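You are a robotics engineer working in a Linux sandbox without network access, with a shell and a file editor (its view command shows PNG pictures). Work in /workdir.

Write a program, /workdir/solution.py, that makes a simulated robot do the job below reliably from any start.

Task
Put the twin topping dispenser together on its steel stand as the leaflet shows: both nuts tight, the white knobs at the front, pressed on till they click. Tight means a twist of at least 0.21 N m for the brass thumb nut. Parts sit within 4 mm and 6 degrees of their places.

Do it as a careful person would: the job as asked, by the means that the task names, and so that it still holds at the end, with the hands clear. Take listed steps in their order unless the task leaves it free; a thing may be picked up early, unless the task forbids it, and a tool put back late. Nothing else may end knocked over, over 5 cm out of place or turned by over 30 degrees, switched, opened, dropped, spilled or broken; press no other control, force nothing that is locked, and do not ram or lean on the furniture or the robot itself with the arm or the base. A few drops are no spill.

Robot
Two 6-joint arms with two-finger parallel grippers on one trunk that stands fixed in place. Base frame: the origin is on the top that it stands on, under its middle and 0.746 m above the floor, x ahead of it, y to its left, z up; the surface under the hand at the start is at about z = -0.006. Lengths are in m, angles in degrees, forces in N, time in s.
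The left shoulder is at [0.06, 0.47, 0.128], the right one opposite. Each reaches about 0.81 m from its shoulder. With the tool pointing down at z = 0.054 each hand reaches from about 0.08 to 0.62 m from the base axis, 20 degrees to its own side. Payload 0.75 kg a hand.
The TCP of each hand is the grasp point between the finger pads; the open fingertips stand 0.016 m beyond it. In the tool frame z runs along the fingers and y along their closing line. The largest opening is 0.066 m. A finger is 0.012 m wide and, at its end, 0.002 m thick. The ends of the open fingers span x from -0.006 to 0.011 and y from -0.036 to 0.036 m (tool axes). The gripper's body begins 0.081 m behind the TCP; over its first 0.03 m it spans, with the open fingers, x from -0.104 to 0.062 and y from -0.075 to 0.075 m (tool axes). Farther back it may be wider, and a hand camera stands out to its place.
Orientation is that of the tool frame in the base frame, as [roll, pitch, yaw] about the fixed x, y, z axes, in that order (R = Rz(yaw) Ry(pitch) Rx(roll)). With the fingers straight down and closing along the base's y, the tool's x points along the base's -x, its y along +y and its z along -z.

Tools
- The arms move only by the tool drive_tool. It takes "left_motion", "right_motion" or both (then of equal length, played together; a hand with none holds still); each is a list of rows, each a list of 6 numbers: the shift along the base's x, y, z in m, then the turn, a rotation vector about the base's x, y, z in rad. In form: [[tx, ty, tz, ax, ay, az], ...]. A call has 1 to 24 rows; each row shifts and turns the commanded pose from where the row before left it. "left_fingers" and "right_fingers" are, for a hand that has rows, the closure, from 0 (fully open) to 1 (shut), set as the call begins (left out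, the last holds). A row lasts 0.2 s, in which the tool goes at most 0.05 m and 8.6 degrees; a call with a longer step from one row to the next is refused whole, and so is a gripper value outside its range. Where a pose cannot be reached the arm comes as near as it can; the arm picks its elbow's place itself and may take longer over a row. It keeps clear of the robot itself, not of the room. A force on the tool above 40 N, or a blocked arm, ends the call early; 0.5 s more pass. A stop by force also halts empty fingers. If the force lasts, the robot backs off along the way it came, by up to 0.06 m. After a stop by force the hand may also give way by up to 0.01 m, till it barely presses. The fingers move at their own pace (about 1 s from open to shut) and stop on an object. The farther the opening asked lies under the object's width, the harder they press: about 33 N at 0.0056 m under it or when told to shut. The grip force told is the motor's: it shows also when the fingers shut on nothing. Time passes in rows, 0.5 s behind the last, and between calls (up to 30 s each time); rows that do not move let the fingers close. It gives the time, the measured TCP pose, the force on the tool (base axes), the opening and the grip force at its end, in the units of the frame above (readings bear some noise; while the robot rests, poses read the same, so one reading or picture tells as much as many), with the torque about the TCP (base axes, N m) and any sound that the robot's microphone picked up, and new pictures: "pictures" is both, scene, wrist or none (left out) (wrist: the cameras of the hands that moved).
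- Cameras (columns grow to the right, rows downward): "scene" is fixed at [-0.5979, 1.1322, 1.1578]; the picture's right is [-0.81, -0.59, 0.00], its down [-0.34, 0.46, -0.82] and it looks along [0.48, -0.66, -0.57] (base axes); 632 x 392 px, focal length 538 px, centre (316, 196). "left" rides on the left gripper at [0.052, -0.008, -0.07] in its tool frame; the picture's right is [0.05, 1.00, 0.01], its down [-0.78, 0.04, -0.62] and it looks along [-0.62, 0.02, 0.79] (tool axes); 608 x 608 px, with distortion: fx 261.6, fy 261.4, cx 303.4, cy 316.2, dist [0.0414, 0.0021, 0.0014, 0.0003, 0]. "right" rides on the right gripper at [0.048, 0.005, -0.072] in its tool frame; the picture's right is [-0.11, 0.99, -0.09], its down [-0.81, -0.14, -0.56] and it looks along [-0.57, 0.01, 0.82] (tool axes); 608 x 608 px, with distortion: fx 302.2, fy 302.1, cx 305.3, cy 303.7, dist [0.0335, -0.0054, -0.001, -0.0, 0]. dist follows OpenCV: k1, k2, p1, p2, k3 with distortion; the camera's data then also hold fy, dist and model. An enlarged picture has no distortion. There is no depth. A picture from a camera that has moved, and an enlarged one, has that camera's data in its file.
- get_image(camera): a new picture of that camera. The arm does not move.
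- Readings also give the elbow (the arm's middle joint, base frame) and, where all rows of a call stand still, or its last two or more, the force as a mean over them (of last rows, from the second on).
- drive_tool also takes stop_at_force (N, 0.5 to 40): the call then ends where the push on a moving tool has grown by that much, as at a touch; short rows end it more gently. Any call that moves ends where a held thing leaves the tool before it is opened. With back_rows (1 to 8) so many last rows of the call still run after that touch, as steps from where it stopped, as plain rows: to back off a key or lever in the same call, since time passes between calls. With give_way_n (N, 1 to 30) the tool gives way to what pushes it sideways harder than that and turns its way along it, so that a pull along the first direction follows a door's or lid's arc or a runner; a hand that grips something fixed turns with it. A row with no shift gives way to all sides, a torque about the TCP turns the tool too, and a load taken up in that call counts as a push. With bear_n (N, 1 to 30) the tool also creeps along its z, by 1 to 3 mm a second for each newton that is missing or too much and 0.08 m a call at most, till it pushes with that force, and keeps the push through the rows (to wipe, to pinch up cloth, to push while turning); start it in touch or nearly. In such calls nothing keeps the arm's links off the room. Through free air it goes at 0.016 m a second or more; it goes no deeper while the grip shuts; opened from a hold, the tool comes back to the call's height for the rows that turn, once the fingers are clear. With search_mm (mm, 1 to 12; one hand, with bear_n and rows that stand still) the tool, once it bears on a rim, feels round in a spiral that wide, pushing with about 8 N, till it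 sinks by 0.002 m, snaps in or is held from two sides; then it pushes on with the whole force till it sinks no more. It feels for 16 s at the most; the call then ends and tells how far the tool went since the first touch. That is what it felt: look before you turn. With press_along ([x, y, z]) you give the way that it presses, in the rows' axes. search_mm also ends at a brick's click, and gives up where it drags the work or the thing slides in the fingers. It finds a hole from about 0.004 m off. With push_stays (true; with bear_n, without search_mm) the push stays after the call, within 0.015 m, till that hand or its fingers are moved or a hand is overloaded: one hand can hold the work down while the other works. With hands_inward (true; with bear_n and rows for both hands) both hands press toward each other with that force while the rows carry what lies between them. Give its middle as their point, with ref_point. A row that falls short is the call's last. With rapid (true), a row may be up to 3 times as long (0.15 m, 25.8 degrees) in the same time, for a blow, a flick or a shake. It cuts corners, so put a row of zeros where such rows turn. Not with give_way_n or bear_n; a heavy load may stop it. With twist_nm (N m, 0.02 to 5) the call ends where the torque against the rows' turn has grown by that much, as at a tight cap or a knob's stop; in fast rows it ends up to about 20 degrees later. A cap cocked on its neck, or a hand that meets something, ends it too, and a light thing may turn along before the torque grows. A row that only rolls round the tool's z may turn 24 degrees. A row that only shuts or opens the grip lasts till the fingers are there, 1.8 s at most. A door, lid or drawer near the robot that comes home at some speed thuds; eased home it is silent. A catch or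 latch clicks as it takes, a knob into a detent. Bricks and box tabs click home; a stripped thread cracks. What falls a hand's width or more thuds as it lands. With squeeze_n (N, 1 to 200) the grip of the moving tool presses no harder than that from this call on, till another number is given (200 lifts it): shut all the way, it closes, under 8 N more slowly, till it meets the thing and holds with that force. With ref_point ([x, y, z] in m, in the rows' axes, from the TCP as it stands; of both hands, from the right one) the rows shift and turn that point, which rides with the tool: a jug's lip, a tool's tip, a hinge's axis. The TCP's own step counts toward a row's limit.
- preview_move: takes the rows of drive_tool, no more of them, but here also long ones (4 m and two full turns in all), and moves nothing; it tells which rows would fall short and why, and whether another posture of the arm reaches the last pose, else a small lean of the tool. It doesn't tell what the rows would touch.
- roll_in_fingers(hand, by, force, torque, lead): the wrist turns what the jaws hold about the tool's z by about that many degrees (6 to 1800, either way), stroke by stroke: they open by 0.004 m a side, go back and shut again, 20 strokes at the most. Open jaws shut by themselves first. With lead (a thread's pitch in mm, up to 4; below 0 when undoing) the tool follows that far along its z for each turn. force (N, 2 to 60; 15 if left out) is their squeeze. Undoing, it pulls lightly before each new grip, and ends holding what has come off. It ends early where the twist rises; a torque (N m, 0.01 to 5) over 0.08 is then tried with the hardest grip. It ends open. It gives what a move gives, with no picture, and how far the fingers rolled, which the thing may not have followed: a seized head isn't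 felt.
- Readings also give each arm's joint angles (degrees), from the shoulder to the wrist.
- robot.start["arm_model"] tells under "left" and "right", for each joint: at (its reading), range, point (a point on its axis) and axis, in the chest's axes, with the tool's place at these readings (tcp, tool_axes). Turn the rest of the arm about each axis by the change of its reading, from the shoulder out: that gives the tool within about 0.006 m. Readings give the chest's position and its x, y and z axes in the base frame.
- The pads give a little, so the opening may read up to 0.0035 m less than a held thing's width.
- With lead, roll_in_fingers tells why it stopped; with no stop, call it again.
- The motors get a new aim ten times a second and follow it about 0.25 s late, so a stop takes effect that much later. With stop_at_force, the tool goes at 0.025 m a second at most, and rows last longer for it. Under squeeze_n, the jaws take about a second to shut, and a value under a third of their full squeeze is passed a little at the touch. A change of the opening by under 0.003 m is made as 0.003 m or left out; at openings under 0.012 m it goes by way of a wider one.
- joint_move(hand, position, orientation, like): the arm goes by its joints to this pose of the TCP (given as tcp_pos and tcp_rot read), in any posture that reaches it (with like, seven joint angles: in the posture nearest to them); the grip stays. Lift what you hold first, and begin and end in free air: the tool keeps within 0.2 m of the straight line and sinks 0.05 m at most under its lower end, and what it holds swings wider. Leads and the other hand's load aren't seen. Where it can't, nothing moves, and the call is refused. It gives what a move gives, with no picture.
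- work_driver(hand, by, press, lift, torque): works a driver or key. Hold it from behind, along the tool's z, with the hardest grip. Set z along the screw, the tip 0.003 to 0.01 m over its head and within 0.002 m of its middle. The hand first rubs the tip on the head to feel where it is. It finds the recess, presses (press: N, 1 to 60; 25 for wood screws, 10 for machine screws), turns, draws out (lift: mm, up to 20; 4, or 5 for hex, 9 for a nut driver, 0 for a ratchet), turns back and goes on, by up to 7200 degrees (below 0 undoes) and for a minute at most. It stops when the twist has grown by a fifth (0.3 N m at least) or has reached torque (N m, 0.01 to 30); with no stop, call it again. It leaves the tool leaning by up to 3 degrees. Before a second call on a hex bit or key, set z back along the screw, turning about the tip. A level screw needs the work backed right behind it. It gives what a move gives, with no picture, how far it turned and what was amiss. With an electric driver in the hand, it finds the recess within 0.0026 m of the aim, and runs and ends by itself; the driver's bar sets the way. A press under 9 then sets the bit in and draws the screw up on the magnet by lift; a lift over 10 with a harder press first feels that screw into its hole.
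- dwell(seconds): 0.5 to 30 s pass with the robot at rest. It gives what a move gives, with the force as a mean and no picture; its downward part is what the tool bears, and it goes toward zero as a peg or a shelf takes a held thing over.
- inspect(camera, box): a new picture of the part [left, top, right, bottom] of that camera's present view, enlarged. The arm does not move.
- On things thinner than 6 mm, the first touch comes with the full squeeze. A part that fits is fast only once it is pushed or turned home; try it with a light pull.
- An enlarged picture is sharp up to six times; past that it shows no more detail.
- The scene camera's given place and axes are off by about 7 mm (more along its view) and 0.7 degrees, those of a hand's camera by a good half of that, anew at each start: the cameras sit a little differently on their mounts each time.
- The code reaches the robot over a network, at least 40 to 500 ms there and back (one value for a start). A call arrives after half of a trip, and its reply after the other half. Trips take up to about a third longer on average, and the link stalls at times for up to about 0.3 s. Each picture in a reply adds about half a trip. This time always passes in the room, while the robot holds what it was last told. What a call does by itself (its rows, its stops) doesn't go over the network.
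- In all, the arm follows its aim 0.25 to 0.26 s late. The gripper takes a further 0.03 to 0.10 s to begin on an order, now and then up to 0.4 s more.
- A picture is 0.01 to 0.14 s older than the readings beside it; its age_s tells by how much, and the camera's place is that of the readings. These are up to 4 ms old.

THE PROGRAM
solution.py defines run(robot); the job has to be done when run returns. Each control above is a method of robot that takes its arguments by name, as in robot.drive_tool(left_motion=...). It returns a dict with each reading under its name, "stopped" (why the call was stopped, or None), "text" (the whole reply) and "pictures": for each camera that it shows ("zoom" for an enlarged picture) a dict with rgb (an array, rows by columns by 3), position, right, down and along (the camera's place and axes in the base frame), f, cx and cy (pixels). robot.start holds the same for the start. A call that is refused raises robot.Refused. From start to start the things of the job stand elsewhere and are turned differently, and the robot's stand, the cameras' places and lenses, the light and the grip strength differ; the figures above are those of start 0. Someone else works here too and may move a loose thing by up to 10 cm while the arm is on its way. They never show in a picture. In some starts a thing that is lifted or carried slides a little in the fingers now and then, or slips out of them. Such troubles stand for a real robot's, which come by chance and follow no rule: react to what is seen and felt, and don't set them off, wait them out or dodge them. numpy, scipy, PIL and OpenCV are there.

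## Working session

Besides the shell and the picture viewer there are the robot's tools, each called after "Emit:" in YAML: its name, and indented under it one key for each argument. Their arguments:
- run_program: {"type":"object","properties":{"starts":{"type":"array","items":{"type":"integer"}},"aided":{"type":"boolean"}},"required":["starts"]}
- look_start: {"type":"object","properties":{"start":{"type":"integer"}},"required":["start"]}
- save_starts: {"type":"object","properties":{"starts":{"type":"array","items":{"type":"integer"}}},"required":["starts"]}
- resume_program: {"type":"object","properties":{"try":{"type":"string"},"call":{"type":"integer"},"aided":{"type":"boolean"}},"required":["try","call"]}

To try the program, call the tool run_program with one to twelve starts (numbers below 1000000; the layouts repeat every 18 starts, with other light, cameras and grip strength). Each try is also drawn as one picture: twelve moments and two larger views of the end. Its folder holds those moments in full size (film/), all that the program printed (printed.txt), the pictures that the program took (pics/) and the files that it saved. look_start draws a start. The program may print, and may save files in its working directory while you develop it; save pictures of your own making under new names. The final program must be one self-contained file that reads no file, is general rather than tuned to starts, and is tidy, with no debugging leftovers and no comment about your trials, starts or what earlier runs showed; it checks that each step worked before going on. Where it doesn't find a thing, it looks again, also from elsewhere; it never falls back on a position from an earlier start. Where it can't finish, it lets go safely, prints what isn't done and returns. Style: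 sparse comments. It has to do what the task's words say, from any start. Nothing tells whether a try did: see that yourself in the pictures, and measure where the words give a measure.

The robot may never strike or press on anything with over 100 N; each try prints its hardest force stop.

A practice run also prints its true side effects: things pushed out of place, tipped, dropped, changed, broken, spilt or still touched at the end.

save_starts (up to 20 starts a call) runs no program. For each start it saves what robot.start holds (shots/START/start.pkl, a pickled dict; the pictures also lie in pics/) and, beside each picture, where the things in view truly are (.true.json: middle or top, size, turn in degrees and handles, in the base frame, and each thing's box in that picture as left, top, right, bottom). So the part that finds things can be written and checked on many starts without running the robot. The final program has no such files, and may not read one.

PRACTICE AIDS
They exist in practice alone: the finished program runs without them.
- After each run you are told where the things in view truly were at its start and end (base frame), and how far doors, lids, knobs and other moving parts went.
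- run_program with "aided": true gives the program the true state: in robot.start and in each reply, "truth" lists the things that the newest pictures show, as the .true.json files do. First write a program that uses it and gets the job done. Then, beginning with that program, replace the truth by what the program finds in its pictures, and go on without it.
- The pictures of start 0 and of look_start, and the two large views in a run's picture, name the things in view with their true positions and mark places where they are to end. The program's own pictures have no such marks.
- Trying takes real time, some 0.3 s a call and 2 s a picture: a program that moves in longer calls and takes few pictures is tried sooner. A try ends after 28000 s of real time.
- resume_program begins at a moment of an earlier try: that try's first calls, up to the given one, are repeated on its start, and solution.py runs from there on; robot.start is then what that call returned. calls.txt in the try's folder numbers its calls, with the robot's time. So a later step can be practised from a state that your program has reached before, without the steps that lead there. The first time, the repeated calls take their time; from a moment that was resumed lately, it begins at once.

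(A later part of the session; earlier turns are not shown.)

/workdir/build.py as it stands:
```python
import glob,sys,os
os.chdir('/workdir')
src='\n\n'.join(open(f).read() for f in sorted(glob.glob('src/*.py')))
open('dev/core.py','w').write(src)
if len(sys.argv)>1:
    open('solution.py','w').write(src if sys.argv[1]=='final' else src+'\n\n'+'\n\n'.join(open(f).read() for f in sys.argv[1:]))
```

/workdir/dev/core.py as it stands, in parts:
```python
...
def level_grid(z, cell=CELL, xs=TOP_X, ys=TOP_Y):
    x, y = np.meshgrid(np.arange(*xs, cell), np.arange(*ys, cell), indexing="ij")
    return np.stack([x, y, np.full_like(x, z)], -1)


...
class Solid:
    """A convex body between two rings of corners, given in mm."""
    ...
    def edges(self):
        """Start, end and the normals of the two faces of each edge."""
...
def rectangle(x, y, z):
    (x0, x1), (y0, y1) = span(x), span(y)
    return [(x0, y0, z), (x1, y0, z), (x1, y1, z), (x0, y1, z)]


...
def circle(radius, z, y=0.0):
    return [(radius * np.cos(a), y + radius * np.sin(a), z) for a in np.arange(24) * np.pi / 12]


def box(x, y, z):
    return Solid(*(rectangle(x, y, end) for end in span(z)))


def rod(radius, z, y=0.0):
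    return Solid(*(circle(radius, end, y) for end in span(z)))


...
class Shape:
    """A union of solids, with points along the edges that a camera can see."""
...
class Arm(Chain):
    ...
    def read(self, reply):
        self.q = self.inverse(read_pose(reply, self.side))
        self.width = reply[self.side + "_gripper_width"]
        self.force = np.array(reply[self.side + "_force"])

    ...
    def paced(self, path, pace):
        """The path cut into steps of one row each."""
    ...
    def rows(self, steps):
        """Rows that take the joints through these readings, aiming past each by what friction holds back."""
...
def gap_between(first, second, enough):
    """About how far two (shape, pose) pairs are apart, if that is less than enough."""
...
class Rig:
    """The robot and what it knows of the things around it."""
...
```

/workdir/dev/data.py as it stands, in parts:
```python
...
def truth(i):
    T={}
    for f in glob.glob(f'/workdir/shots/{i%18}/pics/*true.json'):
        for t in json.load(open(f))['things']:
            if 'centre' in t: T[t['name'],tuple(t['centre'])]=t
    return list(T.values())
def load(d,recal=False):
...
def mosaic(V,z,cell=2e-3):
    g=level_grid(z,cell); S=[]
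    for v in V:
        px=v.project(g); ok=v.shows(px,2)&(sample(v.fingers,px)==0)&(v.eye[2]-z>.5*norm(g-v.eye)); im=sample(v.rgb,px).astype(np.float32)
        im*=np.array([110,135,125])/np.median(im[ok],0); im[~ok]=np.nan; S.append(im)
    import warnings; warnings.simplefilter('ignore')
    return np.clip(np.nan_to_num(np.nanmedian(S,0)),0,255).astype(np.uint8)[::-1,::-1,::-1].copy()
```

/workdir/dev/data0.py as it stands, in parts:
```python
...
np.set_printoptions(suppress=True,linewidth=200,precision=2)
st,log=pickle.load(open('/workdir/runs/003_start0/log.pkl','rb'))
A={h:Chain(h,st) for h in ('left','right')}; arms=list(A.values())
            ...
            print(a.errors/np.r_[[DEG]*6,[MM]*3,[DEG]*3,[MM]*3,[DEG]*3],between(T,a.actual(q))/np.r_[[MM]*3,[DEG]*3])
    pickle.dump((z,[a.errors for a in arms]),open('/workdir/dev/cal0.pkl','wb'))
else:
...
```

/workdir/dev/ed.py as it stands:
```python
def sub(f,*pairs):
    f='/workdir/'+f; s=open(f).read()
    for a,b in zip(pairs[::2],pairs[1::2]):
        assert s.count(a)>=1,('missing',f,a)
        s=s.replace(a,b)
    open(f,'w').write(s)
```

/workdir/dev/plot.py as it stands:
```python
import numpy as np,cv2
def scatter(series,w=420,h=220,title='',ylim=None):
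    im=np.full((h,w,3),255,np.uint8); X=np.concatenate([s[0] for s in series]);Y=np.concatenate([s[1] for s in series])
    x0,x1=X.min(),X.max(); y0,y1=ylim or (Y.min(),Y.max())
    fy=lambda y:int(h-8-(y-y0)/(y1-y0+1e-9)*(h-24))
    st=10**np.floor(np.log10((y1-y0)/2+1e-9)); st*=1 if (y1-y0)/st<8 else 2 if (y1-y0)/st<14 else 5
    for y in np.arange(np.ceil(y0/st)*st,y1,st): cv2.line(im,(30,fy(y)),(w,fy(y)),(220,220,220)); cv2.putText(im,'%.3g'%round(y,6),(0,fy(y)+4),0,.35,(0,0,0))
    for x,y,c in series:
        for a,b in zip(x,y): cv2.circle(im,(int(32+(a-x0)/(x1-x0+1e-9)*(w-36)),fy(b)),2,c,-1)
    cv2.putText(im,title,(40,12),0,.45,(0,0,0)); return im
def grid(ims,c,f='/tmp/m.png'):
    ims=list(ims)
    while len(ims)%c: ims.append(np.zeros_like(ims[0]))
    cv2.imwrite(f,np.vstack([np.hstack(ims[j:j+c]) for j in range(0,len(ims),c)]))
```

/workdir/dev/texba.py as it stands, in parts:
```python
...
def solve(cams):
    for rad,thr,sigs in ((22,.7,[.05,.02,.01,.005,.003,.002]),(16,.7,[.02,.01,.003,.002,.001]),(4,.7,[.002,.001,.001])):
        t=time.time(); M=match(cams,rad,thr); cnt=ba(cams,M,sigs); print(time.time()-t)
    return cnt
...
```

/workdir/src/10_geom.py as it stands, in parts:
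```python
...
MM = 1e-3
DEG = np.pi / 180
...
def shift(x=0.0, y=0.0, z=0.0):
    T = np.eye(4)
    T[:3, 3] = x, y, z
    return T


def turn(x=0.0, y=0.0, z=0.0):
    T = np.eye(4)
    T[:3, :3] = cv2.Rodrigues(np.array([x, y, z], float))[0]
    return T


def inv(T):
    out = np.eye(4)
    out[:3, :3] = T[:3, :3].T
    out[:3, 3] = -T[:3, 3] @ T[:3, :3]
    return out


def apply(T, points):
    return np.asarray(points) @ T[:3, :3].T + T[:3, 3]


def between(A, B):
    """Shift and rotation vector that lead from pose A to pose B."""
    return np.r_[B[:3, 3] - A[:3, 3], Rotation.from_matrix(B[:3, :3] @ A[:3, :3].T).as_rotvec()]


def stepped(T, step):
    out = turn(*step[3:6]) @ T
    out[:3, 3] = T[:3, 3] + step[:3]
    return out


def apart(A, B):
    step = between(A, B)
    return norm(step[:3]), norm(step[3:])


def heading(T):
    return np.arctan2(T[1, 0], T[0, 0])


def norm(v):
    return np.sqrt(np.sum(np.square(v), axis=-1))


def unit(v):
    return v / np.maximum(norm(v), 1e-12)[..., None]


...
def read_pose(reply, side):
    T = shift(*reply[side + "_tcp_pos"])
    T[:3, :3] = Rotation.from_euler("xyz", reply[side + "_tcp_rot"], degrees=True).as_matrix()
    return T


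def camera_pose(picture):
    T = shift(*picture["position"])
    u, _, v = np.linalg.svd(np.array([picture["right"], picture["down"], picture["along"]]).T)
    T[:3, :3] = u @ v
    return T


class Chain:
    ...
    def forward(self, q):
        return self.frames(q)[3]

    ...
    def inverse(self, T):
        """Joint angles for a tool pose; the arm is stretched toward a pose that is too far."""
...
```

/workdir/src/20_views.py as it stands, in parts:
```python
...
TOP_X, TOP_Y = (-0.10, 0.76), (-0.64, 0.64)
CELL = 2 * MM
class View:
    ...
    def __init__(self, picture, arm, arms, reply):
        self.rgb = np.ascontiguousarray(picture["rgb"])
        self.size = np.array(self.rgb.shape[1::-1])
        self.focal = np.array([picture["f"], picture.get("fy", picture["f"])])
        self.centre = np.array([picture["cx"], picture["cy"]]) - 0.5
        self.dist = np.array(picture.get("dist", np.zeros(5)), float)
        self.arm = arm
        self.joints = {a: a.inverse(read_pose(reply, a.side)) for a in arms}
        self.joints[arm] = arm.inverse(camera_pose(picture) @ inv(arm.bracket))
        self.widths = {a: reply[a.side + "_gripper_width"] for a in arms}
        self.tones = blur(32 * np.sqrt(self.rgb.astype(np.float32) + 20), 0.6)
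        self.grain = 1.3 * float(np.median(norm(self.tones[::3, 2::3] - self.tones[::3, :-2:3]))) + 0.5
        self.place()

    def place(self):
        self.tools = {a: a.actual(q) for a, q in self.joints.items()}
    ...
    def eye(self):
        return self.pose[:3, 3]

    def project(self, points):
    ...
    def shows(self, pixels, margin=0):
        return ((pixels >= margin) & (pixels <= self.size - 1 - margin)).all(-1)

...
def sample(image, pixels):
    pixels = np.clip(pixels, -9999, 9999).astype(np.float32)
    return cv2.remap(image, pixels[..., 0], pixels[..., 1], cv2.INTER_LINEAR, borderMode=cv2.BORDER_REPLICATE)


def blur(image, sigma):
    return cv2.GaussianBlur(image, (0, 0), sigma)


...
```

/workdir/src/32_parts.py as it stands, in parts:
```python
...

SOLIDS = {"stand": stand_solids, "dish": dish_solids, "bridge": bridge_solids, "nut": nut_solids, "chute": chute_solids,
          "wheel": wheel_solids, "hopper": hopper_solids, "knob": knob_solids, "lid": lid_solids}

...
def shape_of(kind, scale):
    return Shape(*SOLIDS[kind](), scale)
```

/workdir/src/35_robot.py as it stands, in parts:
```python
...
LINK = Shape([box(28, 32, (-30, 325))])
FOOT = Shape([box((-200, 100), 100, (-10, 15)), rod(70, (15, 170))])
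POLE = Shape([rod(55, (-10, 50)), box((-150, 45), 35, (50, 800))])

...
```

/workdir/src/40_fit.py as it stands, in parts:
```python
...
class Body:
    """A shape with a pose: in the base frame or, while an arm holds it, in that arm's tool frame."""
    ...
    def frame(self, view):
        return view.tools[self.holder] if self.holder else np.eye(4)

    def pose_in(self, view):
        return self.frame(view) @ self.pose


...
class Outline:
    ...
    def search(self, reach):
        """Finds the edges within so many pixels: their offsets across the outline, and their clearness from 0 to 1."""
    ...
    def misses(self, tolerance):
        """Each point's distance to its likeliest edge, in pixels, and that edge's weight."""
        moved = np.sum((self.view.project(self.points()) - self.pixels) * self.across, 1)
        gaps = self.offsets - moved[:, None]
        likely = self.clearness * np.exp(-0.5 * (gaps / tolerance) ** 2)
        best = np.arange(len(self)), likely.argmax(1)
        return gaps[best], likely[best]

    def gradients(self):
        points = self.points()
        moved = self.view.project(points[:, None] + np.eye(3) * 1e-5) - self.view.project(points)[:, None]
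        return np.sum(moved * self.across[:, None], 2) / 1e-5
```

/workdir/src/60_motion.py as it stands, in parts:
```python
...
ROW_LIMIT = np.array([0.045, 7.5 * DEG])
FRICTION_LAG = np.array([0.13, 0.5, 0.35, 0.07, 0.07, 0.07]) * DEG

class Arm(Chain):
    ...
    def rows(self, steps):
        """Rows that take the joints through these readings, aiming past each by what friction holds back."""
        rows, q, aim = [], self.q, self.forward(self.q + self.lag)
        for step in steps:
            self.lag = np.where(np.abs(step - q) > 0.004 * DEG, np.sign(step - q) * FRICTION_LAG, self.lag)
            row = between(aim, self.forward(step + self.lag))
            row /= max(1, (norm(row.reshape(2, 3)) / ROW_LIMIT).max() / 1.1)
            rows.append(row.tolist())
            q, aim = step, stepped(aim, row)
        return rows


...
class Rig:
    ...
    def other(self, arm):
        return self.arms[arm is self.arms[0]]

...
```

```bash
cd /workdir && cat > /tmp/a.py <<'E'
import sys; sys.path.insert(0,'/workdir/dev')
from data import *
np.set_printoptions(precision=1)
st,log=pickle.load(open(f'/workdir/runs/009_start0/log.pkl','rb')); rig=Rig(NS(start=st)); a=rig.arms[0]
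L=[l for l in log[:22] if l[0]==a.side]
for p,l in zip(L,L[1:]):
    a.q=p[3]; s=a.paced([l[3]],.8); T=camera_pose(l[1])@inv(a.bracket)
    print((s[-1]-s[-2])/DEG,(l[3]+l[4]-a.inverse(T))/DEG,between(a.forward(s[-2]),a.forward(s[-1]))/np.repeat([MM,DEG],3),between(T,a.forward(l[3]+l[4]))/np.repeat([MM,DEG],3))
E
python3 /tmp/a.py; sed -n 3,9p runs/009_start0/calls.txt | cut -c1-200
```

```text
[-1.2 -0.2  0.2  0.7 -2.6  3.7] [-0.2 -0.6  0.3  0.3 -0.8  0.1] [ 7.3 -5.   0.3  0.7 -2.9 -4.8] [ 0.8  0.1  2.2  0.2 -1.2 -0.2]
[-2.4 -0.8 -0.2  2.5  1.6  2.2] [-0.8 -0.3  0.   1.1  0.7 -1.1] [-5.1 -0.9  8.3  2.7  0.  -3.5] [-2.1  1.   3.1  0.9 -0.8  0.6]
[-3.1 -2.4  1.7 -0.1  0.2  2.6] [-0.6 -0.3  0.7  0.2 -0.1 -0.3] [-11.9  -1.1  -1.5   0.3   0.5  -5.4] [-1.6  0.4 -2.5  0.3 -0.1 -0.3]
[ 0.7  5.1 -4.8 -0.8 -2.2  1.6] [ 0.1 -0.1 -0.9  0.   0.1  0. ] [ 22.8 -23.1  -7.3  -1.2  -0.6  -1.6] [ 2.  -0.7  6.1 -0.7 -0.6  0.1]
[ 0.1 -0.1  1.2 -2.2 -1.5 -4.1] [ 0.9 -1.2  1.4 -2.3 -1.4  2.2] [-3.5 -3.6 -3.5 -2.2  2.9  4.4] [-0.5  2.   3.6 -2.1  0.  -0.5]
[ 0.1 -0.4 -1.   3.2  4.4 -1.9] [ 0.6 -0.6  0.6 -0.1 -0.1 -0.3] [-3.1 16.2 12.7  3.9 -1.   3.7] [-0.2  4.8  0.3 -0.1 -0.1  0.8]
[-0.9 -0.1  1.5 -3.5 -3.2 -3.8] [ 0.2 -0.3  0.5 -0.8 -1.1  0.9] [-11.2 -14.2  -5.3  -3.2   2.2   3.6] [-0.4 -2.4 -0.1 -1.3  0.  -0.5]
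[ 1.2  0.8 -1.8 -0.7  0.4 -4.5] [ 0.6 -0.2  0.1 -1.4  0.1  1.1] [ 9.4  1.8  5.3 -0.9  1.7  5. ] [-0.4  0.5  2.1 -1.1  0.4 -0.7]
[-2.4 -3.2  3.5  0.5  1.6  2.6] [-0.1 -0.4  1.4  0.5 -0.4  0.3] [-23.3  15.3  -2.5   1.3   0.2  -5.4] [-0.9  3.5 -5.5  0.7 -0.2 -0.2]
[ 0.8  1.8 -1.6 -0.8  1.7  6.3] [-0.1  0.3 -0.8  0.1  0.1 -0.1] [ 4.4 -1.8 -0.1 -1.3  1.4 -5.6] [ 1.3 -2.   2.1 -0.2 -0.3 -0. ]
3 4.5 s drive_tool
4 4.7 s get_image
5 5.0 s get_image
6 8.1 s drive_tool
7 8.3 s get_image
8 8.6 s get_image
9 12.0 s drive_tool
```

```bash
cd /workdir && cat > /tmp/a.py <<'E'
import sys; sys.path.insert(0,'/workdir/dev')
from data import *
np.set_printoptions(precision=2)
st,log=pickle.load(open(f'/workdir/runs/009_start0/log.pkl','rb')); rig=Rig(NS(start=st)); a=rig.arms[0]
L=[l for l in log[:22] if l[0]==a.side]; cmd=a.forward(a.inverse(read_pose(L[0][2],'left'))+L[0][4])
for p,l in zip(L,L[1:]):
    a.read(p[2]); a.lag=p[4]; s=a.paced([l[3]],.8)
    for r in a.rows(s): cmd=stepped(cmd,np.array(r))
    T=camera_pose(l[1])@inv(a.bracket)
    print(((l[3]-p[3])/DEG).round(),(a.inverse(cmd)-a.inverse(T))/DEG,between(T,cmd)/np.repeat([MM,DEG],3))
st,log=pickle.load(open(f'/workdir/runs/003_start0/log.pkl','rb')); print(log[0][0])
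E
python3 /tmp/a.py
```

```text
[-14.  -3.   3.   7. -29.  40.] [-0.16 -0.64  0.29  0.3  -0.8   0.08] [ 0.76  0.1   2.22  0.24 -1.17 -0.23]
[-29. -10.  -2.  30.  19.  26.] [-0.29 -0.55 -0.19  0.82 -0.21 -0.4 ] [ 0.75  1.09  4.65  0.14 -1.39  0.06]
[-22. -17.  12.  -1.   1.  18.] [-0.69 -0.65  1.07  0.78 -0.54 -0.72] [-0.41  1.44 -2.31  0.17 -0.89 -0.13]
[  6.  40. -39.  -7. -18.  13.] [-0.08 -0.34  0.08  0.69 -1.03 -0.67] [ 2.7  -0.82  3.87 -0.73 -1.38  0.28]
[  2.  -2.  18. -32. -22. -62.] [ 0.16 -1.24  0.24  0.01 -0.48 -0.53] [ 0.53  1.64  8.93 -1.15 -0.81  0.74]
[  1.  -4. -11.  35.  49. -21.] [ 0.34 -1.03 -0.26  0.46 -0.06 -0.24] [ 0.65  4.14  7.44 -0.7  -1.35  0.6 ]
[ -8.  -1.  13. -31. -29. -34.] [ 0.21 -0.86  0.48 -0.39 -0.66  0.08] [-0.3   0.52  3.26 -1.07 -0.3   0.27]
[ 18.  12. -28. -11.   6. -67.] [ 0.19 -0.24 -0.19 -0.53 -0.43  0.28] [ 1.01 -0.93  4.05 -0.94 -0.46 -0.01]
[-20. -26.  28.   4.  13.  21.] [ 0.44 -0.77  0.65 -0.42 -0.07  0.54] [-1.21  3.04  0.8  -0.52  0.16 -0.12]
[ 4.  9. -8. -4.  9. 31.] [ 0.35  0.14 -0.43 -0.3   0.07  0.28] [ 1.7  -0.76  1.6  -0.47  0.08  0.03]
{'left': (array([0.33, 0.35, 0.3 ]), array([[-1.,  0.,  0.],
       [ 0.,  1.,  0.],
       [ 0.,  0., -1.]])), 'right': (array([ 0.3 , -0.35,  0.3 ]), array([[-1.,  0.,  0.],
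       [ 0.,  1.,  0.],
       [ 0.,  0., -1.]]))}
```

```bash
cd /workdir && cat > /tmp/a.py <<'E'
import sys; sys.path.insert(0,'/workdir/dev')
from data import *
from scipy.optimize import least_squares
for i in range(4):
    d=f'/workdir/runs/009_start{i}'; st,log=pickle.load(open(d+'/log.pkl','rb')); rig=Rig(NS(start=st)); E=pickle.load(open(d+'/cal.pkl','rb'))[2]
    for a,e in zip(rig.arms,E):
        L=[l for l in log[:22] if l[0]==a.side]; R=[[]]
        for p,l in zip(L,L[1:]):
            a.read(p[2]); a.lag=p[4]; R.append(a.rows(a.paced([l[3]],.8)))
        Q=[a.inverse(camera_pose(l[1])@inv(a.bracket)) for l in L]
        def res(x,k):
            o=[]; cmd=a.forward(Q[0]+x[:6]*DEG+k*e[:6])
            for l,rr,q in zip(L,R,Q):
                for r in rr: cmd=stepped(cmd,np.array(r))
                o.append((a.inverse(cmd)-k*e[:6]-q)/DEG-np.sign(l[4])*x[6:12]-x[12:])
            return np.r_[np.ravel(o),x[12:]*.3]
        for k in (0,1):
            r=least_squares(res,np.zeros(18),args=(k,)); print(k,r.x[6:],r.fun[:-6].reshape(-1,6).std(0),e[:6]/DEG if k else '')
E
python3 /tmp/a.py
```

```text
0 [ 0.1   0.45  0.5   0.13  0.35  0.09 -0.05 -0.51 -0.14  0.08 -0.44 -0.  ] [0.13 0.25 0.12 0.15 0.13 0.14] 
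1 [ 0.1   0.45  0.49  0.12  0.36  0.08  0.06 -0.62 -0.15  0.14  1.19 -0.  ] [0.12 0.25 0.12 0.14 0.13 0.15] [-0.12  0.09  0.15 -0.05 -1.78 -1.89]
0 [ 0.2   0.48  0.38  0.19  0.34  0.18  0.09 -0.57 -0.38  0.04 -0.33  0.  ] [0.06 0.3  0.12 0.13 0.1  0.12] 
1 [ 0.2   0.48  0.37  0.19  0.34  0.18  0.53 -0.33 -0.12 -1.01  0.19 -0.  ] [0.07 0.3  0.12 0.13 0.1  0.12] [-0.45 -0.24 -0.25  1.07 -0.54  4.77]
0 [ 0.07  0.55  0.47  0.23  0.29  0.19  0.05 -0.58 -0.1   0.03 -0.29 -0.  ] [0.08 0.19 0.21 0.19 0.12 0.15] 
1 [ 0.08  0.55  0.47  0.24  0.29  0.19  0.62  0.41 -0.54 -2.63 -2.02  0.  ] [0.08 0.19 0.2  0.2  0.12 0.14] [-0.59 -1.03  0.38  2.69  1.84  3.98]
0 [ 0.17  0.36  0.34  0.21  0.32  0.14  0.02 -0.7  -0.1   0.02 -0.38 -0.  ] [0.12 0.24 0.18 0.12 0.15 0.21] 
1 [ 0.17  0.36  0.35  0.21  0.3   0.14 -0.06 -0.08  0.1  -0.57 -1.93 -0.  ] [0.12 0.24 0.18 0.13 0.15 0.2 ] [ 0.07 -0.63 -0.33  0.59  1.71  2.57]
0 [ 0.12  0.42  0.37  0.17  0.19  0.1  -0.16 -0.54 -0.11 -0.01 -0.46 -0.  ] [0.17 0.25 0.12 0.12 0.13 0.13] 
1 [ 0.11  0.42  0.37  0.16  0.19  0.09 -0.44 -0.7   0.05  2.82  0.69  0.  ] [0.18 0.25 0.12 0.11 0.13 0.14] [ 0.29  0.17 -0.11 -2.86 -1.23 -0.05]
0 [ 0.14  0.56  0.42  0.08  0.25  0.1   0.12 -0.62 -0.43  0.04 -0.15  0.  ] [0.09 0.26 0.17 0.14 0.18 0.12] 
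1 [ 0.13  0.56  0.43  0.09  0.23  0.11  0.91 -0.47 -0.4  -1.14 -1.75  0.  ] [0.09 0.26 0.17 0.14 0.18 0.11] [-0.83 -0.14 -0.16  1.19  1.75  1.58]
0 [ 0.18  0.54  0.5   0.16  0.3   0.08 -0.08 -0.52 -0.35  0.1  -0.18  0.  ] [0.11 0.23 0.14 0.2  0.18 0.14] 
1 [ 0.18  0.54  0.5   0.15  0.3   0.08  0.32 -1.03 -0.34  0.47  0.41 -0.  ] [0.1  0.23 0.14 0.2  0.18 0.15] [-0.42  0.53  0.02 -0.37 -0.64 -6.49]
0 [ 0.17  0.53  0.38  0.18  0.29  0.14 -0.05 -0.59 -0.3   0.07 -0.36  0.  ] [0.19 0.22 0.18 0.18 0.17 0.14] 
1 [ 0.18  0.53  0.38  0.19  0.29  0.14 -0.28 -1.02 -0.99  2.88 -1.38 -0.  ] [0.19 0.22 0.18 0.18 0.18 0.13] [ 0.24  0.43  0.68 -2.84  1.06  3.22]
```

```bash
cd /workdir && cat >> src/40_fit.py <<'E'


VIEW_SPREAD = np.repeat([0.7 * MM, 0.12 * DEG], 3)
LYING = np.array([20 * MM, 20 * MM, 0.7 * MM, 0.05 * DEG, 0.05 * DEG, 20 * DEG])


def fit(spreads, views, others=(), start=3 * MM, end=0.3 * MM, steady=True):
    """Moves bodies till their outlines lie on the pictures' edges.

    Each body is tied to its present pose by its spread, given in the base frame. Unless the views are steady they are
    corrected as well, which makes the bodies' poses exact relative to each other.
    """
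    bodies = list(spreads)
    stations = {}
    for view in views:
        stations.setdefault(view.joints[view.arm].round(3).tobytes(), []).append(view)
    stiffness = np.concatenate(list(spreads.values()) + [VIEW_SPREAD * (1e-3 if steady else 1)] * len(stations)) ** -2
    state = np.zeros(len(stiffness))
    for tolerance in np.geomspace(start, end, int(np.log2(start / end) * 1.3) + 2):
        outlines = []
        for (j, station), (i, body) in itertools.product(enumerate(stations.values()), enumerate(bodies)):
            for outline in filter(None, (Outline(view, body, others) for view in station)):
                width = np.clip(tolerance / outline.pixel_size, 0.8, 16)
                columns = np.r_[6 * i + np.arange(6), 6 * (len(bodies) + j) + np.arange(6)]
                outlines.append((outline.search(int(3 * width) + 2), width, columns))
        for _ in range(4):
            normal, pull = np.diag(stiffness), -stiffness * state
            for outline, width, columns in outlines:
                view, points, slope = outline.view, outline.points(), outline.gradients()
                miss, weight = outline.misses(width)
                effect = np.c_[slope, np.cross(points - outline.body.pose_in(view)[:3, 3], slope),
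                               -slope, -np.cross(points - view.eye, slope)]
                weighted = effect.T * weight / (1.5 * width) ** 2
                normal[np.ix_(columns, columns)] += weighted @ effect
                pull[columns] += weighted @ miss
            steps = np.linalg.solve(normal, pull)
            state += steps
            steps = steps.reshape(-1, 6)
            for body, step in zip(bodies, steps):
                body.pose = inv(body.frame(views[-1])) @ stepped(body.pose_in(views[-1]), step)
            for station, step in zip(stations.values(), steps[len(bodies):]):
                for view in station:
                    view.pose = stepped(view.pose, step)


def agreement(body, views, others=(), tolerance=0.6 * MM):
    """How much of a body's outline lies on edges of the pictures, from 0 to 1."""
    weights = [np.zeros(15)]
    for outline in filter(None, (Outline(view, body, others) for view in views)):
        width = np.clip(tolerance / outline.pixel_size, 0.9, 4)
        weights.append(outline.search(int(3 * width)).misses(width)[1])
    return np.concatenate(weights).mean()


def best_views(body, views, others, count):
    shown = np.array([len(Outline(view, body, others)) for view in views])
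    return [views[i] for i in np.argsort(-shown)[:count] if shown[i] > 0.25 * shown.max()]
E
python3 - <<'E'
import sys; sys.path.insert(0,'dev')
from ed import sub
sub('src/32_parts.py','''SOLIDS = {"stand": stand_solids, "dish": dish_solids, "bridge": bridge_solids, "nut": nut_solids, "chute": chute_solids,
          "wheel": wheel_solids, "hopper": hopper_solids, "knob": knob_solids, "lid": lid_solids}''','''def leaflet_solids():
    return [Solid(rectangle(94, 205, 0), rectangle((90, 94), 205, 259))], []


SOLIDS = {"stand": stand_solids, "dish": dish_solids, "bridge": bridge_solids, "nut": nut_solids,
          "chute": chute_solids, "wheel": wheel_solids, "hopper": hopper_solids, "knob": knob_solids,
          "lid": lid_solids, "leaflet": leaflet_solids}''')
sub('src/60_motion.py','FRICTION_LAG = np.array([0.13, 0.5, 0.35, 0.07, 0.07, 0.07]) * DEG','FRICTION_LAG = np.array([0.13, 0.48, 0.38, 0.1, 0.15, 0.1]) * DEG\nGRAVITY_LAG = np.array([0, -0.58, -0.24, 0, -0.33, 0]) * DEG',
'self.forward(self.q + self.lag)','self.forward(self.q + self.lag + GRAVITY_LAG)','self.forward(step + self.lag)','self.forward(step + self.lag + GRAVITY_LAG)')
sub('src/35_robot.py','box((-200, 100), 100, (-10, 15)), rod(70, (15, 170))','box((-200, 105), 108, (-10, 20)), rod(75, (20, 170))','rod(55, (-10, 50))','rod(60, (-10, 40))','(50, 800)','(40, 800)')
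E
python3 build.py; cat >> dev/data.py <<'E'
def draw(v,bodies,others=(),size=400,rot=True,crop=True):
    im=(255*(v.rgb[...,::-1]/255.)**.7).astype(np.uint8); P=[Outline(v,b,others,gap=2.5).pixels for b in bodies]; px=P[0] if crop==1 else np.concatenate(P)
    if crop and len(px): c=(px.min(0)+px.max(0))/2; r=np.ptp(px,axis=0).max()*.6+8
    else: c=v.size/2; r=v.size[0]/2
    k=size/(2*r)*(-1 if rot else 1); im=cv2.warpAffine(im,np.array([[k,0,size/2-k*c[0]],[0,k,size/2-k*c[1]]]),(size,size),flags=cv2.INTER_CUBIC)
    for j,px in enumerate(P):
        for p in (px-c)*k+size/2: cv2.circle(im,tuple((p*16).astype(int)),8,(0,255,255) if j else (255,0,255),-1,cv2.LINE_AA,4)
    return im
def true_bodies(rig):
    s=round([t for t in rig.truth if t['name']=='dispenser bridge'][0]['size'][0]/.28,3); B=[]
    for t in rig.truth:
        k=t['name'].split()[-1]
        if k not in SOLIDS: continue
        pose=shift(.0035)@shift(*t['centre'][:2],{'bridge':11.3,'wheel':20,'knob':22}.get(k,0)*s*MM+rig.table)@turn(z=(t['yaw']+90)*DEG)
        if k=='wheel': pose=pose@shift(.01*s)
        B.append(Body(k,shape_of(k,s),pose))
    return s,B
E
cat > /tmp/a.py <<'E'
import sys; sys.path.insert(0,'/workdir/dev')
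from data import *
R={}; ims=[]
for i in range(6):
    rig,V=load(f'009_start{i}'); V=V[:22]; s,B=true_bodies(rig); M=np.log(mosaic(V,rig.table+.018)[::-1,::-1,::-1]+8.)-np.log(np.array([110,135,125])+8.); g=level_grid(0); t0=time.time()
    for b in B:
        T=b.pose; vs=best_views(b,V,B,6); fit({b:LYING},vs,B); P=apply(inv(b.pose),g)[...,:2]; m=(abs(P-b.shape.middle[:2]*(b.kind!='wheel'))<np.minimum(-b.shape.low[:2],b.shape.high[:2])*(.5 if b.kind=='hopper' else .8)).all(-1)
        c=np.median(M[m],0); R.setdefault(b.kind,[]).append(np.r_[between(T,b.pose)[[0,1,2,5]]/[MM,MM,MM,DEG],agreement(b,vs,B),c.mean(),c[0]-c[1],c[2]-c[1],len(vs)])
        if b.kind=='leaflet': ims+=[draw(v,[b],B) for v in vs[:3]]
    print(time.time()-t0)
for k,r in R.items(): print(k,len(r),'\n  ',np.min(r,0),'\n  ',np.max(r,0))
grid(ims,3)
E
python3 /tmp/a.py
```

```text
2.219311475753784
2.4897475242614746
2.371638536453247
2.576261281967163
2.5423948764801025
2.4081296920776367
dish 6 
   [-4.32 -4.51 -1.46 -1.29  0.32 -0.86  0.06  0.09  4.  ] 
   [ 1.43  4.47  1.09  0.75  0.5  -0.66  0.12  0.15  6.  ]
bridge 6 
   [-5.76 -3.44 -1.08 -0.29  0.24 -0.51 -0.07  0.32  6.  ] 
   [ 2.71  7.41  1.08  0.73  0.63 -0.29 -0.01  0.41  6.  ]
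chute 12 
   [-8.37 -5.78 -0.8  -0.85  0.15 -1.15  0.01  0.05  4.  ] 
   [ 2.25  7.17  1.1   0.89  0.62 -0.4   0.1   0.16  6.  ]
wheel 12 
   [-6.47 -5.4  -0.24 -7.38  0.18 -0.69  0.92 -0.06  5.  ] 
   [ 2.45  3.23  1.03  5.05  0.66 -0.29  1.19  0.22  6.  ]
hopper 12 
   [-11.56  -6.55  -0.52  -1.01   0.33  -0.27   0.     0.04   6.  ] 
   [ 2.99  9.25  0.43  0.85  0.63 -0.08  0.07  0.13  6.  ]
lid 12 
   [-9.96 -7.94 -1.65 -1.69  0.33 -0.82  0.05  0.09  5.  ] 
   [ 3.07  8.3   0.36  0.95  0.64 -0.14  0.12  0.17  6.  ]
nut 12 
   [ -7.13  -3.33  -0.57 -24.71   0.16  -0.5    0.1   -0.95   6.  ] 
   [ 0.96  7.34  0.76 33.92  0.6  -0.15  0.42 -0.55  6.  ]
knob 12 
   [-4.73 -3.15 -0.48 -0.94  0.28  0.43  0.07  0.04  4.  ] 
   [1.93 6.62 1.08 3.82 0.66 0.63 0.16 0.12 6.  ]
stand 4 
   [-10.14  -3.5    0.66  -0.55   0.57   0.36   0.08   0.06   6.  ] 
   [-0.65  8.42  1.98  1.01  0.71  0.51  0.13  0.09  6.  ]
leaflet 1 
   [-0.82 -6.81  1.49 -0.13  0.42  0.26  0.08  0.07  6.  ] 
   [-0.82 -6.81  1.49 -0.13  0.42  0.26  0.08  0.07  6.  ]
```

View /tmp/m.png

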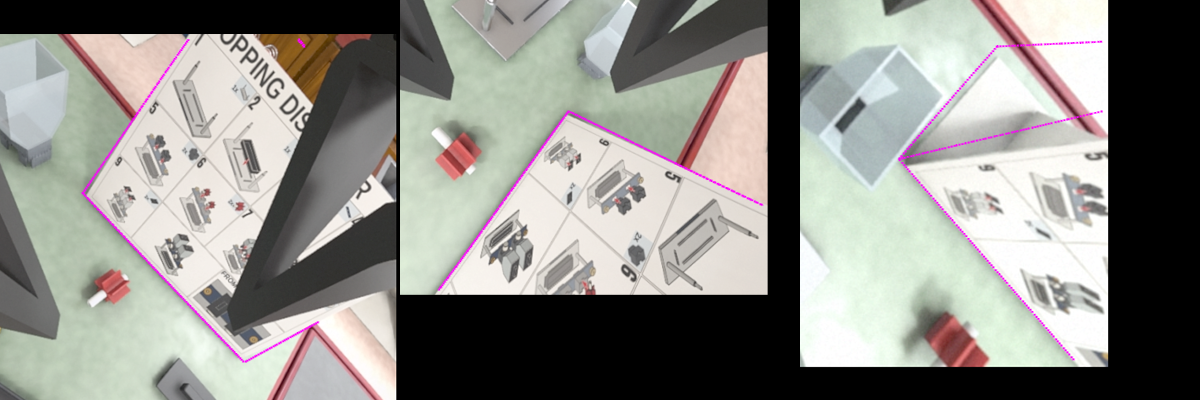

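```bash
cd /workdir && cat > src/45_find.py <<'E'
# ---------------------------------------------------------------- finding things on the table

COUNTS = {"stand": 1, "bridge": 1, "leaflet": 1, "dish": 1, "wheel": 2, "nut": 2, "knob": 2, "lid": 2, "chute": 2, "hopper": 2}
# brightness, redness and blueness against the table's, each with its spread
COLOURS = {"table": ((0, 0, 0), (0.25, 0.04, 0.035)),
           "stand": ((0.45, 0.1, 0.08), (0.35, 0.09, 0.09)),
           "leaflet": ((0.3, 0.09, 0.05), (0.3, 0.09, 0.09)),
           "knob": ((0.55, 0.11, 0.08), (0.25, 0.09, 0.09)),
           "bridge": ((-0.4, -0.04, 0.4), (0.45, 0.15, 0.12)),
           "dish": ((-0.75, 0.09, 0.12), (0.45, 0.09, 0.09)),
           "lid": ((-0.6, 0.09, 0.12), (0.45, 0.09, 0.09)),
           "chute": ((-0.65, 0.05, 0.13), (0.45, 0.09, 0.09)),
           "hopper": ((-0.25, 0.05, 0.12), (0.3, 0.07, 0.07)),
           "wheel": ((-0.45, 1.05, 0.1), (0.5, 0.25, 0.22)),
           "nut": ((-0.3, 0.28, -0.8), (0.4, 0.22, 0.22))}
HEIGHTS = {"bridge": 11.3, "wheel": 20, "knob": 22}


def top_colours(views, table):
    """The table and what lies on it, seen from above in the terms of COLOURS; not a number where no view shows it."""
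    grid, layers = level_grid(table + 18 * MM), []
    for view in views:
        pixels = view.project(grid)
        seen = view.shows(pixels, 2) & (sample(view.fingers, pixels) == 0) & (view.eye[2] - table > 0.5 * norm(grid - view.eye))
        layer = np.log(sample(view.rgb, pixels).astype(np.float32) + 8)
        if seen.any():
            green = layer[seen] @ [-1, 2, -1]
            layer -= np.median(layer[seen][green >= np.quantile(green, 0.3)], 0)
        layers.append(np.where(seen[..., None], layer, np.nan))
    layers = np.sort(layers, 0)
    median = np.take_along_axis(layers, (np.isfinite(layers).sum(0, keepdims=True) - 1) // 2, 0)[0]
    return median @ np.array([[1 / 3, 1, 0], [1 / 3, -1, -1], [1 / 3, 0, 1]])


def likeness(colours, kind):
    own, table = (np.exp(-0.5 * norm((colours - COLOURS[k][0]) / COLOURS[k][1]) ** 2) for k in (kind, "table"))
    return np.nan_to_num(own / (own + table + 0.1)).astype(np.float32)


def stamp(image, corners, origin, value):
    """Fills the ground under these corners in a map of the table."""
    cells = np.round((corners[:, :2] - origin) / CELL).astype(np.int32)
    return cv2.fillConvexPoly(image, cv2.convexHull(cells[:, ::-1].copy()), value)


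def spots(like, shape, count):
    """The places and headings where a map of likeness best has this shape."""
    corners = shape.corners[shape.corners[:, 2] < 0.045]
    half = int(norm(corners[:, :2]).max() / CELL) + 6
    best, headings = np.full(like.shape, -1.0), np.zeros(like.shape)
    for angle in np.arange(-90, 90, 3 if shape.radius > 0.07 else 15) * DEG:
        inside = stamp(np.zeros((2 * half + 1,) * 2, np.float32), apply(turn(z=angle), corners), -half * CELL, 1)
        around = cv2.dilate(inside, np.ones((9, 9))) - inside
        score = cv2.filter2D(like, -1, inside / inside.sum() - 0.6 * around / around.sum(), borderType=cv2.BORDER_CONSTANT)
        best, headings = np.maximum(best, score), np.where(score > best, angle, headings)
    grid = level_grid(0)
    for _ in range(count):
        peak = np.unravel_index(best.argmax(), best.shape)
        if best[peak] < 0.12:
            return
        yield grid[peak][:2], headings[peak]
        best[norm(grid - grid[peak]) < 0.035] = -1


def edge_field(view):
    """The picture's edges as their doubled directions, spread over a few pixels."""
    if view.field is None:
        dx, dy = (cv2.Sobel(view.tones, cv2.CV_32F, *order, scale=0.25) for order in ((1, 0), (0, 1)))
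        doubled = np.stack([(dx * dx - dy * dy).sum(2), 2 * (dx * dy).sum(2)], -1)
        slope = np.sqrt(norm(doubled))
        strength = np.maximum(slope - view.grain, 0)
        clearness = strength / (cv2.dilate(strength, np.ones((5, 5))) + 2 * view.grain + 4)
        view.field = blur(unit(doubled) * clearness[..., None], 1.0)
    return view.field


def slide(body, views, reach):
    """Shifts a body over the table to where its outline best meets the edges, and tells how well."""
    steps = np.arange(-reach, reach + MM, 2 * MM)
    shifts = np.stack(np.meshgrid(steps, steps), -1).reshape(-1, 2).astype(np.float32)
    total, count = np.zeros(len(shifts)), 10
    for view in views:
        outline = Outline(view, body, gap=6)
        if outline:
            points = outline.points()[:, None]
            motion = (view.project(points + np.eye(3)[:2] * MM) - view.project(points)).astype(np.float32) / MM
            x, y = outline.across.T
            field = sample(edge_field(view), outline.pixels[:, None].astype(np.float32) + shifts @ motion)
            total += np.einsum("psk,kp->s", field, np.float32([x * x - y * y, 2 * x * y]))
            count += len(outline)
    body.pose = shift(*shifts[total.argmax()]) @ body.pose
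    return total.max() / count


def headings_to_try(kind, shape, guess):
    if kind in ("stand", "bridge", "dish", "leaflet"):
        return guess + np.arange(-5, 6) * DEG
    whole = {"nut": DEG, "wheel": 2 * np.pi, "knob": 2 * np.pi}.get(kind, np.pi)
    return np.arange(0, whole, 5 * MM / norm(shape.high[:2]))


def match(kind, shape, poses, views, others, reach):
    """The body that fits best from these rough poses, with its agreement."""
    trials = [Body(kind, shape, pose) for pose in poses]
    views = best_views(trials[0], views, others, 7)
    if not views:
        return 0.0, trials[0]
    trials = sorted(trials, key=lambda body: -slide(body, views[:4], reach))[:4]
    for body in trials:
        fit({body: LYING}, views, others, 2 * MM, 0.5 * MM)
    return max(((agreement(body, views, others), body) for body in trials), key=lambda pair: pair[0])


def find(kind, count, scale, table, colours, views, others, fixtures):
    """Up to so many bodies of a kind that are not among the others, the surest first, each with its agreement."""
    shape, like = shape_of(kind, scale), likeness(colours, kind)
    for taken, pose in fixtures + [(b.shape, b.placed) for b in others]:
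        corners = apply(pose, taken.corners)
        if corners[:, 2].min() < table + 0.045:
            stamp(like, corners[corners[:, 2] < table + 0.045], (TOP_X[0], TOP_Y[0]), 0)
    found = []
    for place, guess in spots(like, shape, count + (4 if kind in ("lid", "chute", "hopper") else 2)):
        level = shift(*place, table + HEIGHTS.get(kind, 0) * MM * scale)
        poses = [level @ turn(z=angle) for angle in headings_to_try(kind, shape, guess)]
        found.append(match(kind, shape, poses, views, others, np.clip(shape.radius / 3, 0.012, 0.04)))
    kept = []
    for score, body in sorted(found, key=lambda pair: -pair[0]):
        if all(gap_between((shape, body.pose), (shape, b.pose), MM) > -0.5 * MM and apart(body.pose, b.pose)[0] > 0.02 for _, b in kept):
            kept.append((score, body))
    return kept
E
python3 - <<'E'
import sys; sys.path.insert(0,'dev')
from ed import sub
sub('src/20_views.py','        self.place()\n\n    def place','        self.field = None\n        self.place()\n\n    def place')
E
python3 build.py; cat > /tmp/a.py <<'E'
import sys; sys.path.insert(0,'/workdir/dev')
from data import *
rig,V=load(f'009_start2'); s,B=true_bodies(rig); b=[b for b in B if b.kind=='leaflet'][0]; fit({b:LYING},V,B); T=b.pose
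for x in range(30,90,4):
    b.shape=Shape([Solid(rectangle(94, 205, 0), rectangle((x, x+3), 205, 259))],scale=s); b.pose=T; fit({b:LYING},V,B,1*MM); print(x,round(agreement(b,V,B),2),end='; ')
E
python3 /tmp/a.py
```

```text
30 0.44; 34 0.45; 38 0.45; 42 0.46; 46 0.46; 50 0.47; 54 0.48; 58 0.48; 62 0.47; 66 0.46; 70 0.46; 74 0.45; 78 0.46; 82 0.46; 86 0.46; 
```

```bash
cd /workdir && cat >> src/45_find.py <<'E'


def rough_scale(table, colours, views):
    """All parts share one scale; the stand and the bridge show it best."""
    scales = np.arange(0.89, 1.115, 0.01).round(2)
    scores = np.zeros(len(scales))
    for kind in ("stand", "bridge"):
        shape = shape_of(kind, 1.0)
        for place, guess in spots(likeness(colours, kind), shape, 1):
            level = shift(*place, table + HEIGHTS.get(kind, 0) * MM)
            trials = [Body(kind, shape, level @ turn(z=angle)) for angle in headings_to_try(kind, shape, guess)]
            near = best_views(trials[0], views, [], 4)
            pose = max(trials, key=lambda body: slide(body, near, 0.024)).pose
            scores += [slide(Body(kind, shape_of(kind, scale), pose), near, 0.024) for scale in scales]
    return scales[scores.argmax()]


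def growth(bodies, views, others):
    """By what factor the pictures show these bodies larger than their shapes."""
    moment, weight = 0.0, 1e-9
    for body, view in itertools.product(bodies, views):
        outline = Outline(view, body, others)
        if outline:
            miss, trust = outline.search(4).misses(1.2)
            effect = np.sum(outline.gradients() * (outline.points() - body.pose[:3, 3]), 1)
            moment, weight = moment + trust @ (effect * miss), weight + trust @ effect ** 2
    return 1 + moment / weight
E
python3 - <<'E'
import sys; sys.path.insert(0,'dev')
from ed import sub
sub('src/32_parts.py','rectangle((90, 94), 205, 259)','rectangle((55, 58), 205, 259)')
E
python3 build.py; cat > dev/t_find.py <<'E'
from data import *
cv2.setNumThreads(1)
ims=[]
for d in sys.argv[1:]:
    rig,V=load(d); V=V[:22]; st,TB=true_bodies(rig); t0=time.time(); C=top_colours(V,rig.table); s=s0=rough_scale(rig.table,C,V); B=[]; out=''
    for k,n in COUNTS.items():
        f=find(k,n,s,rig.table,C,V,B,rig.fixtures); B+=[b for _,b in f[:n]]; out+=f' {k}'
        for j,(sc,b) in enumerate(f[:n+1]):
            e=min([(apart(b.pose,t.pose)[0],abs((heading(b.pose)-heading(t.pose))/DEG+90)%180-90) for t in TB if t.kind==k] or [(0,0)])
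            out+=(' |' if j==n else ' ')+f'{sc:.2f}'[1:]+('!!' if j<n and (e[0]>.016 or abs((e[1]+90)%180-90)>6 and k!='nut' and 0) else '')
        if k=='bridge':
            for _ in range(3):
                s=round(s*growth(B,V,B),4)
                for b in B: b.shape=shape_of(b.kind,s); fit({b:LYING},best_views(b,V,B,9),B,1.5*MM,.5*MM)
    print(d,st,s0,s,round(time.time()-t0),out); pickle.dump((s,[(b.kind,b.pose) for b in B]),open(f'/workdir/runs/{d}/found.pkl','wb'))
E
cd dev; export OMP_NUM_THREADS=1; python3 t_find.py 009_start{0,1,2} & python3 t_find.py 009_start{3,4,5}; wait
```

```text
009_start3 1.079 1.08 1.0804 32  stand .62 bridge .52 leaflet .60 dish .47 |.10 wheel .60 .58 nut .52 .50 |.13 knob .55 .48 |.10 lid .53 .49 |.13 chute .46 .11!! |.10 hopper .15!! .09!! |.07
009_start4 1.011 1.01 1.0089 30  stand .68 |.18 bridge .62 leaflet .51 |.33 dish .48 |.22 wheel .61 .60 nut .59 .58 |.24 knob .58 .55 |.09 lid .59 .46 |.24 chute .54 .19!! |.14 hopper .16!! .16!!
009_start5 0.971 0.97 0.969 31  stand .73 bridge .62 leaflet .28 dish .49 |.17 wheel .62 .61 |.19 nut .59 .58 |.19 knob .59 .55 |.21 lid .60 .58 |.19 chute .61 .14!! |.13 hopper .21!! .19!! |.17
009_start0 1.075 1.07 1.0713 37  stand .67 bridge .62 leaflet .59 dish .52 wheel .62 .61 nut .61 .55 |.19 knob .67 .62 |.12 lid .59 .49 |.20 chute .57 .21!! |.18 hopper .56 .56 |.15
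009_start1 1.007 1.01 1.0054 33  stand .63 |.13 bridge .60 leaflet .28 dish .55 |.17 wheel .66 .62 |.17 nut .57 .56 |.20 knob .59 .57 |.30 lid .53 .51 |.19 chute .60 .18!! |.18 hopper .55 .23!! |.13
009_start2 0.993 0.99 0.989 32  stand .65 |.19 bridge .64 leaflet .33!! dish .53 wheel .62 .58 |.16 nut .62 .49 |.22 knob .55 .46 |.00 lid .63 .52 |.15 chute .15!! .09!! |.04 hopper .53 .25!! |.11
```

```bash
cd /workdir && cat > /tmp/a.py <<'E'
import sys; sys.path.insert(0,'/workdir/dev')
from data import *
ims=[]
for i in (2,3,4):
    rig,V=load(f'009_start{i}'); V=V[:22]; s,TB=true_bodies(rig); C=top_colours(V,rig.table); L=likeness(C,'chute'); H=likeness(C,'hopper')
    im=(np.dstack([L,H,H])*255).astype(np.uint8)
    for b in TB:
        if b.kind in('chute','hopper'): cv2.circle(im,tuple(((b.pose[1::-1,3]-[TOP_Y[0],TOP_X[0]])/CELL).astype(int)),3,(0,0,255),-1)
    ims.append(im[::-1,::-1])
    s,F=pickle.load(open(f'/workdir/runs/009_start{i}/found.pkl','rb'))
    print([(k,p[:2,3]) for k,p in F if k in('chute','hopper')],[b.pose[:2,3] for b in TB if b.kind in('chute','hopper')])
grid(ims,3)
E
python3 /tmp/a.py
```

```text
[('chute', array([ 0.72, -0.6 ])), ('chute', array([ 0.47, -0.6 ])), ('hopper', array([0.46, 0.01])), ('hopper', array([ 0.64, -0.6 ]))] [array([0.3 , 0.21]), array([0.44, 0.23]), array([ 0.05, -0.27]), array([0.46, 0.01])]
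[('chute', array([0.51, 0.02])), ('chute', array([ 0.36, -0.6 ])), ('hopper', array([ 0.02, -0.59])), ('hopper', array([ 0.24, -0.6 ]))] [array([0.52, 0.03]), array([0.56, 0.21]), array([ 0.24, -0.32]), array([ 0.42, -0.21])]
[('chute', array([ 0.3 , -0.34])), ('chute', array([ 0.75, -0.56])), ('hopper', array([ 0.66, -0.55])), ('hopper', array([ 0.36, -0.55]))] [array([0.5 , 0.39]), array([0.52, 0.52]), array([ 0.29, -0.35]), array([ 0.49, -0.21])]
```

View /tmp/m.png

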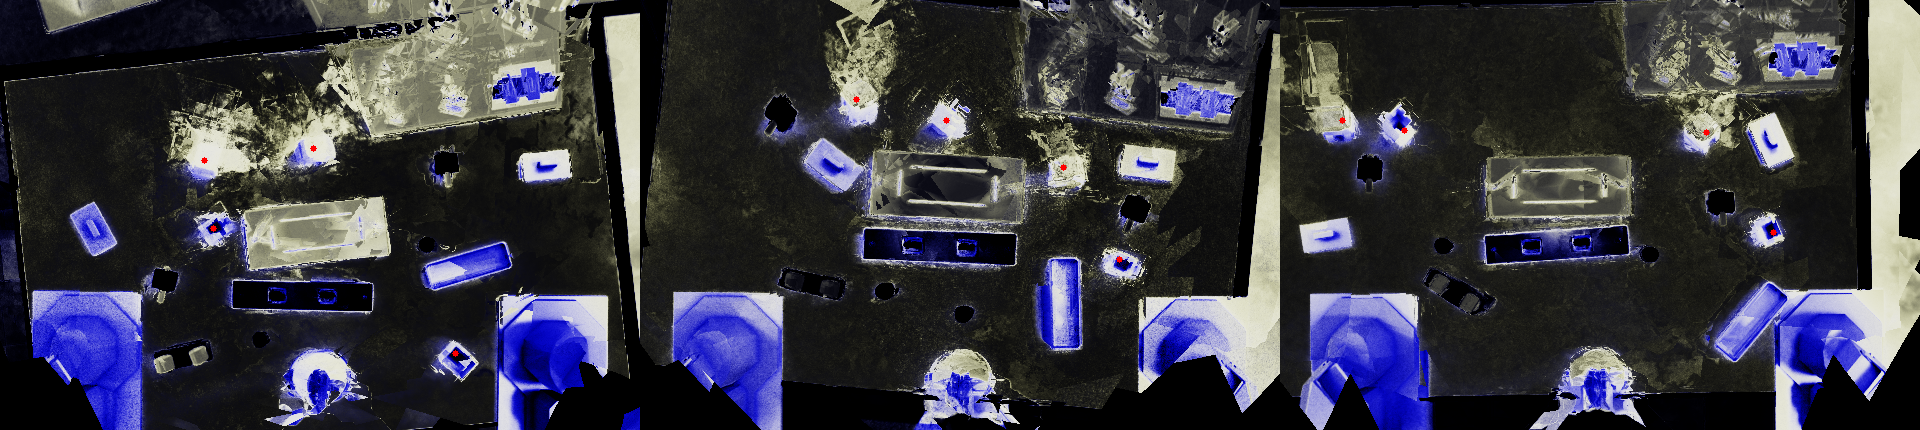

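```bash
cd /workdir && cat > /tmp/a.py <<'E'
import sys; sys.path.insert(0,'/workdir/dev')
from data import *
for i in (2,7,9,10,15):
    T=truth(i); s=[t for t in T if t['name']=='dispenser bridge'][0]['size'][0]/.28
    print(s,[np.array(t['size'])/s*1e3 for t in T if t['name']=='leaflet'])
E
python3 /tmp/a.py
```

```text
0.9928571428571429 [array([390.79, 179.28, 246.76])]
0.9928571428571429 [array([432.09, 198.42, 272.95])]
1.014285714285714 [array([403.24, 185.35, 255.35])]
1.014285714285714 [array([395.35, 181.41, 249.44])]
1.075 [array([372.09, 170.23, 234.42])]
```

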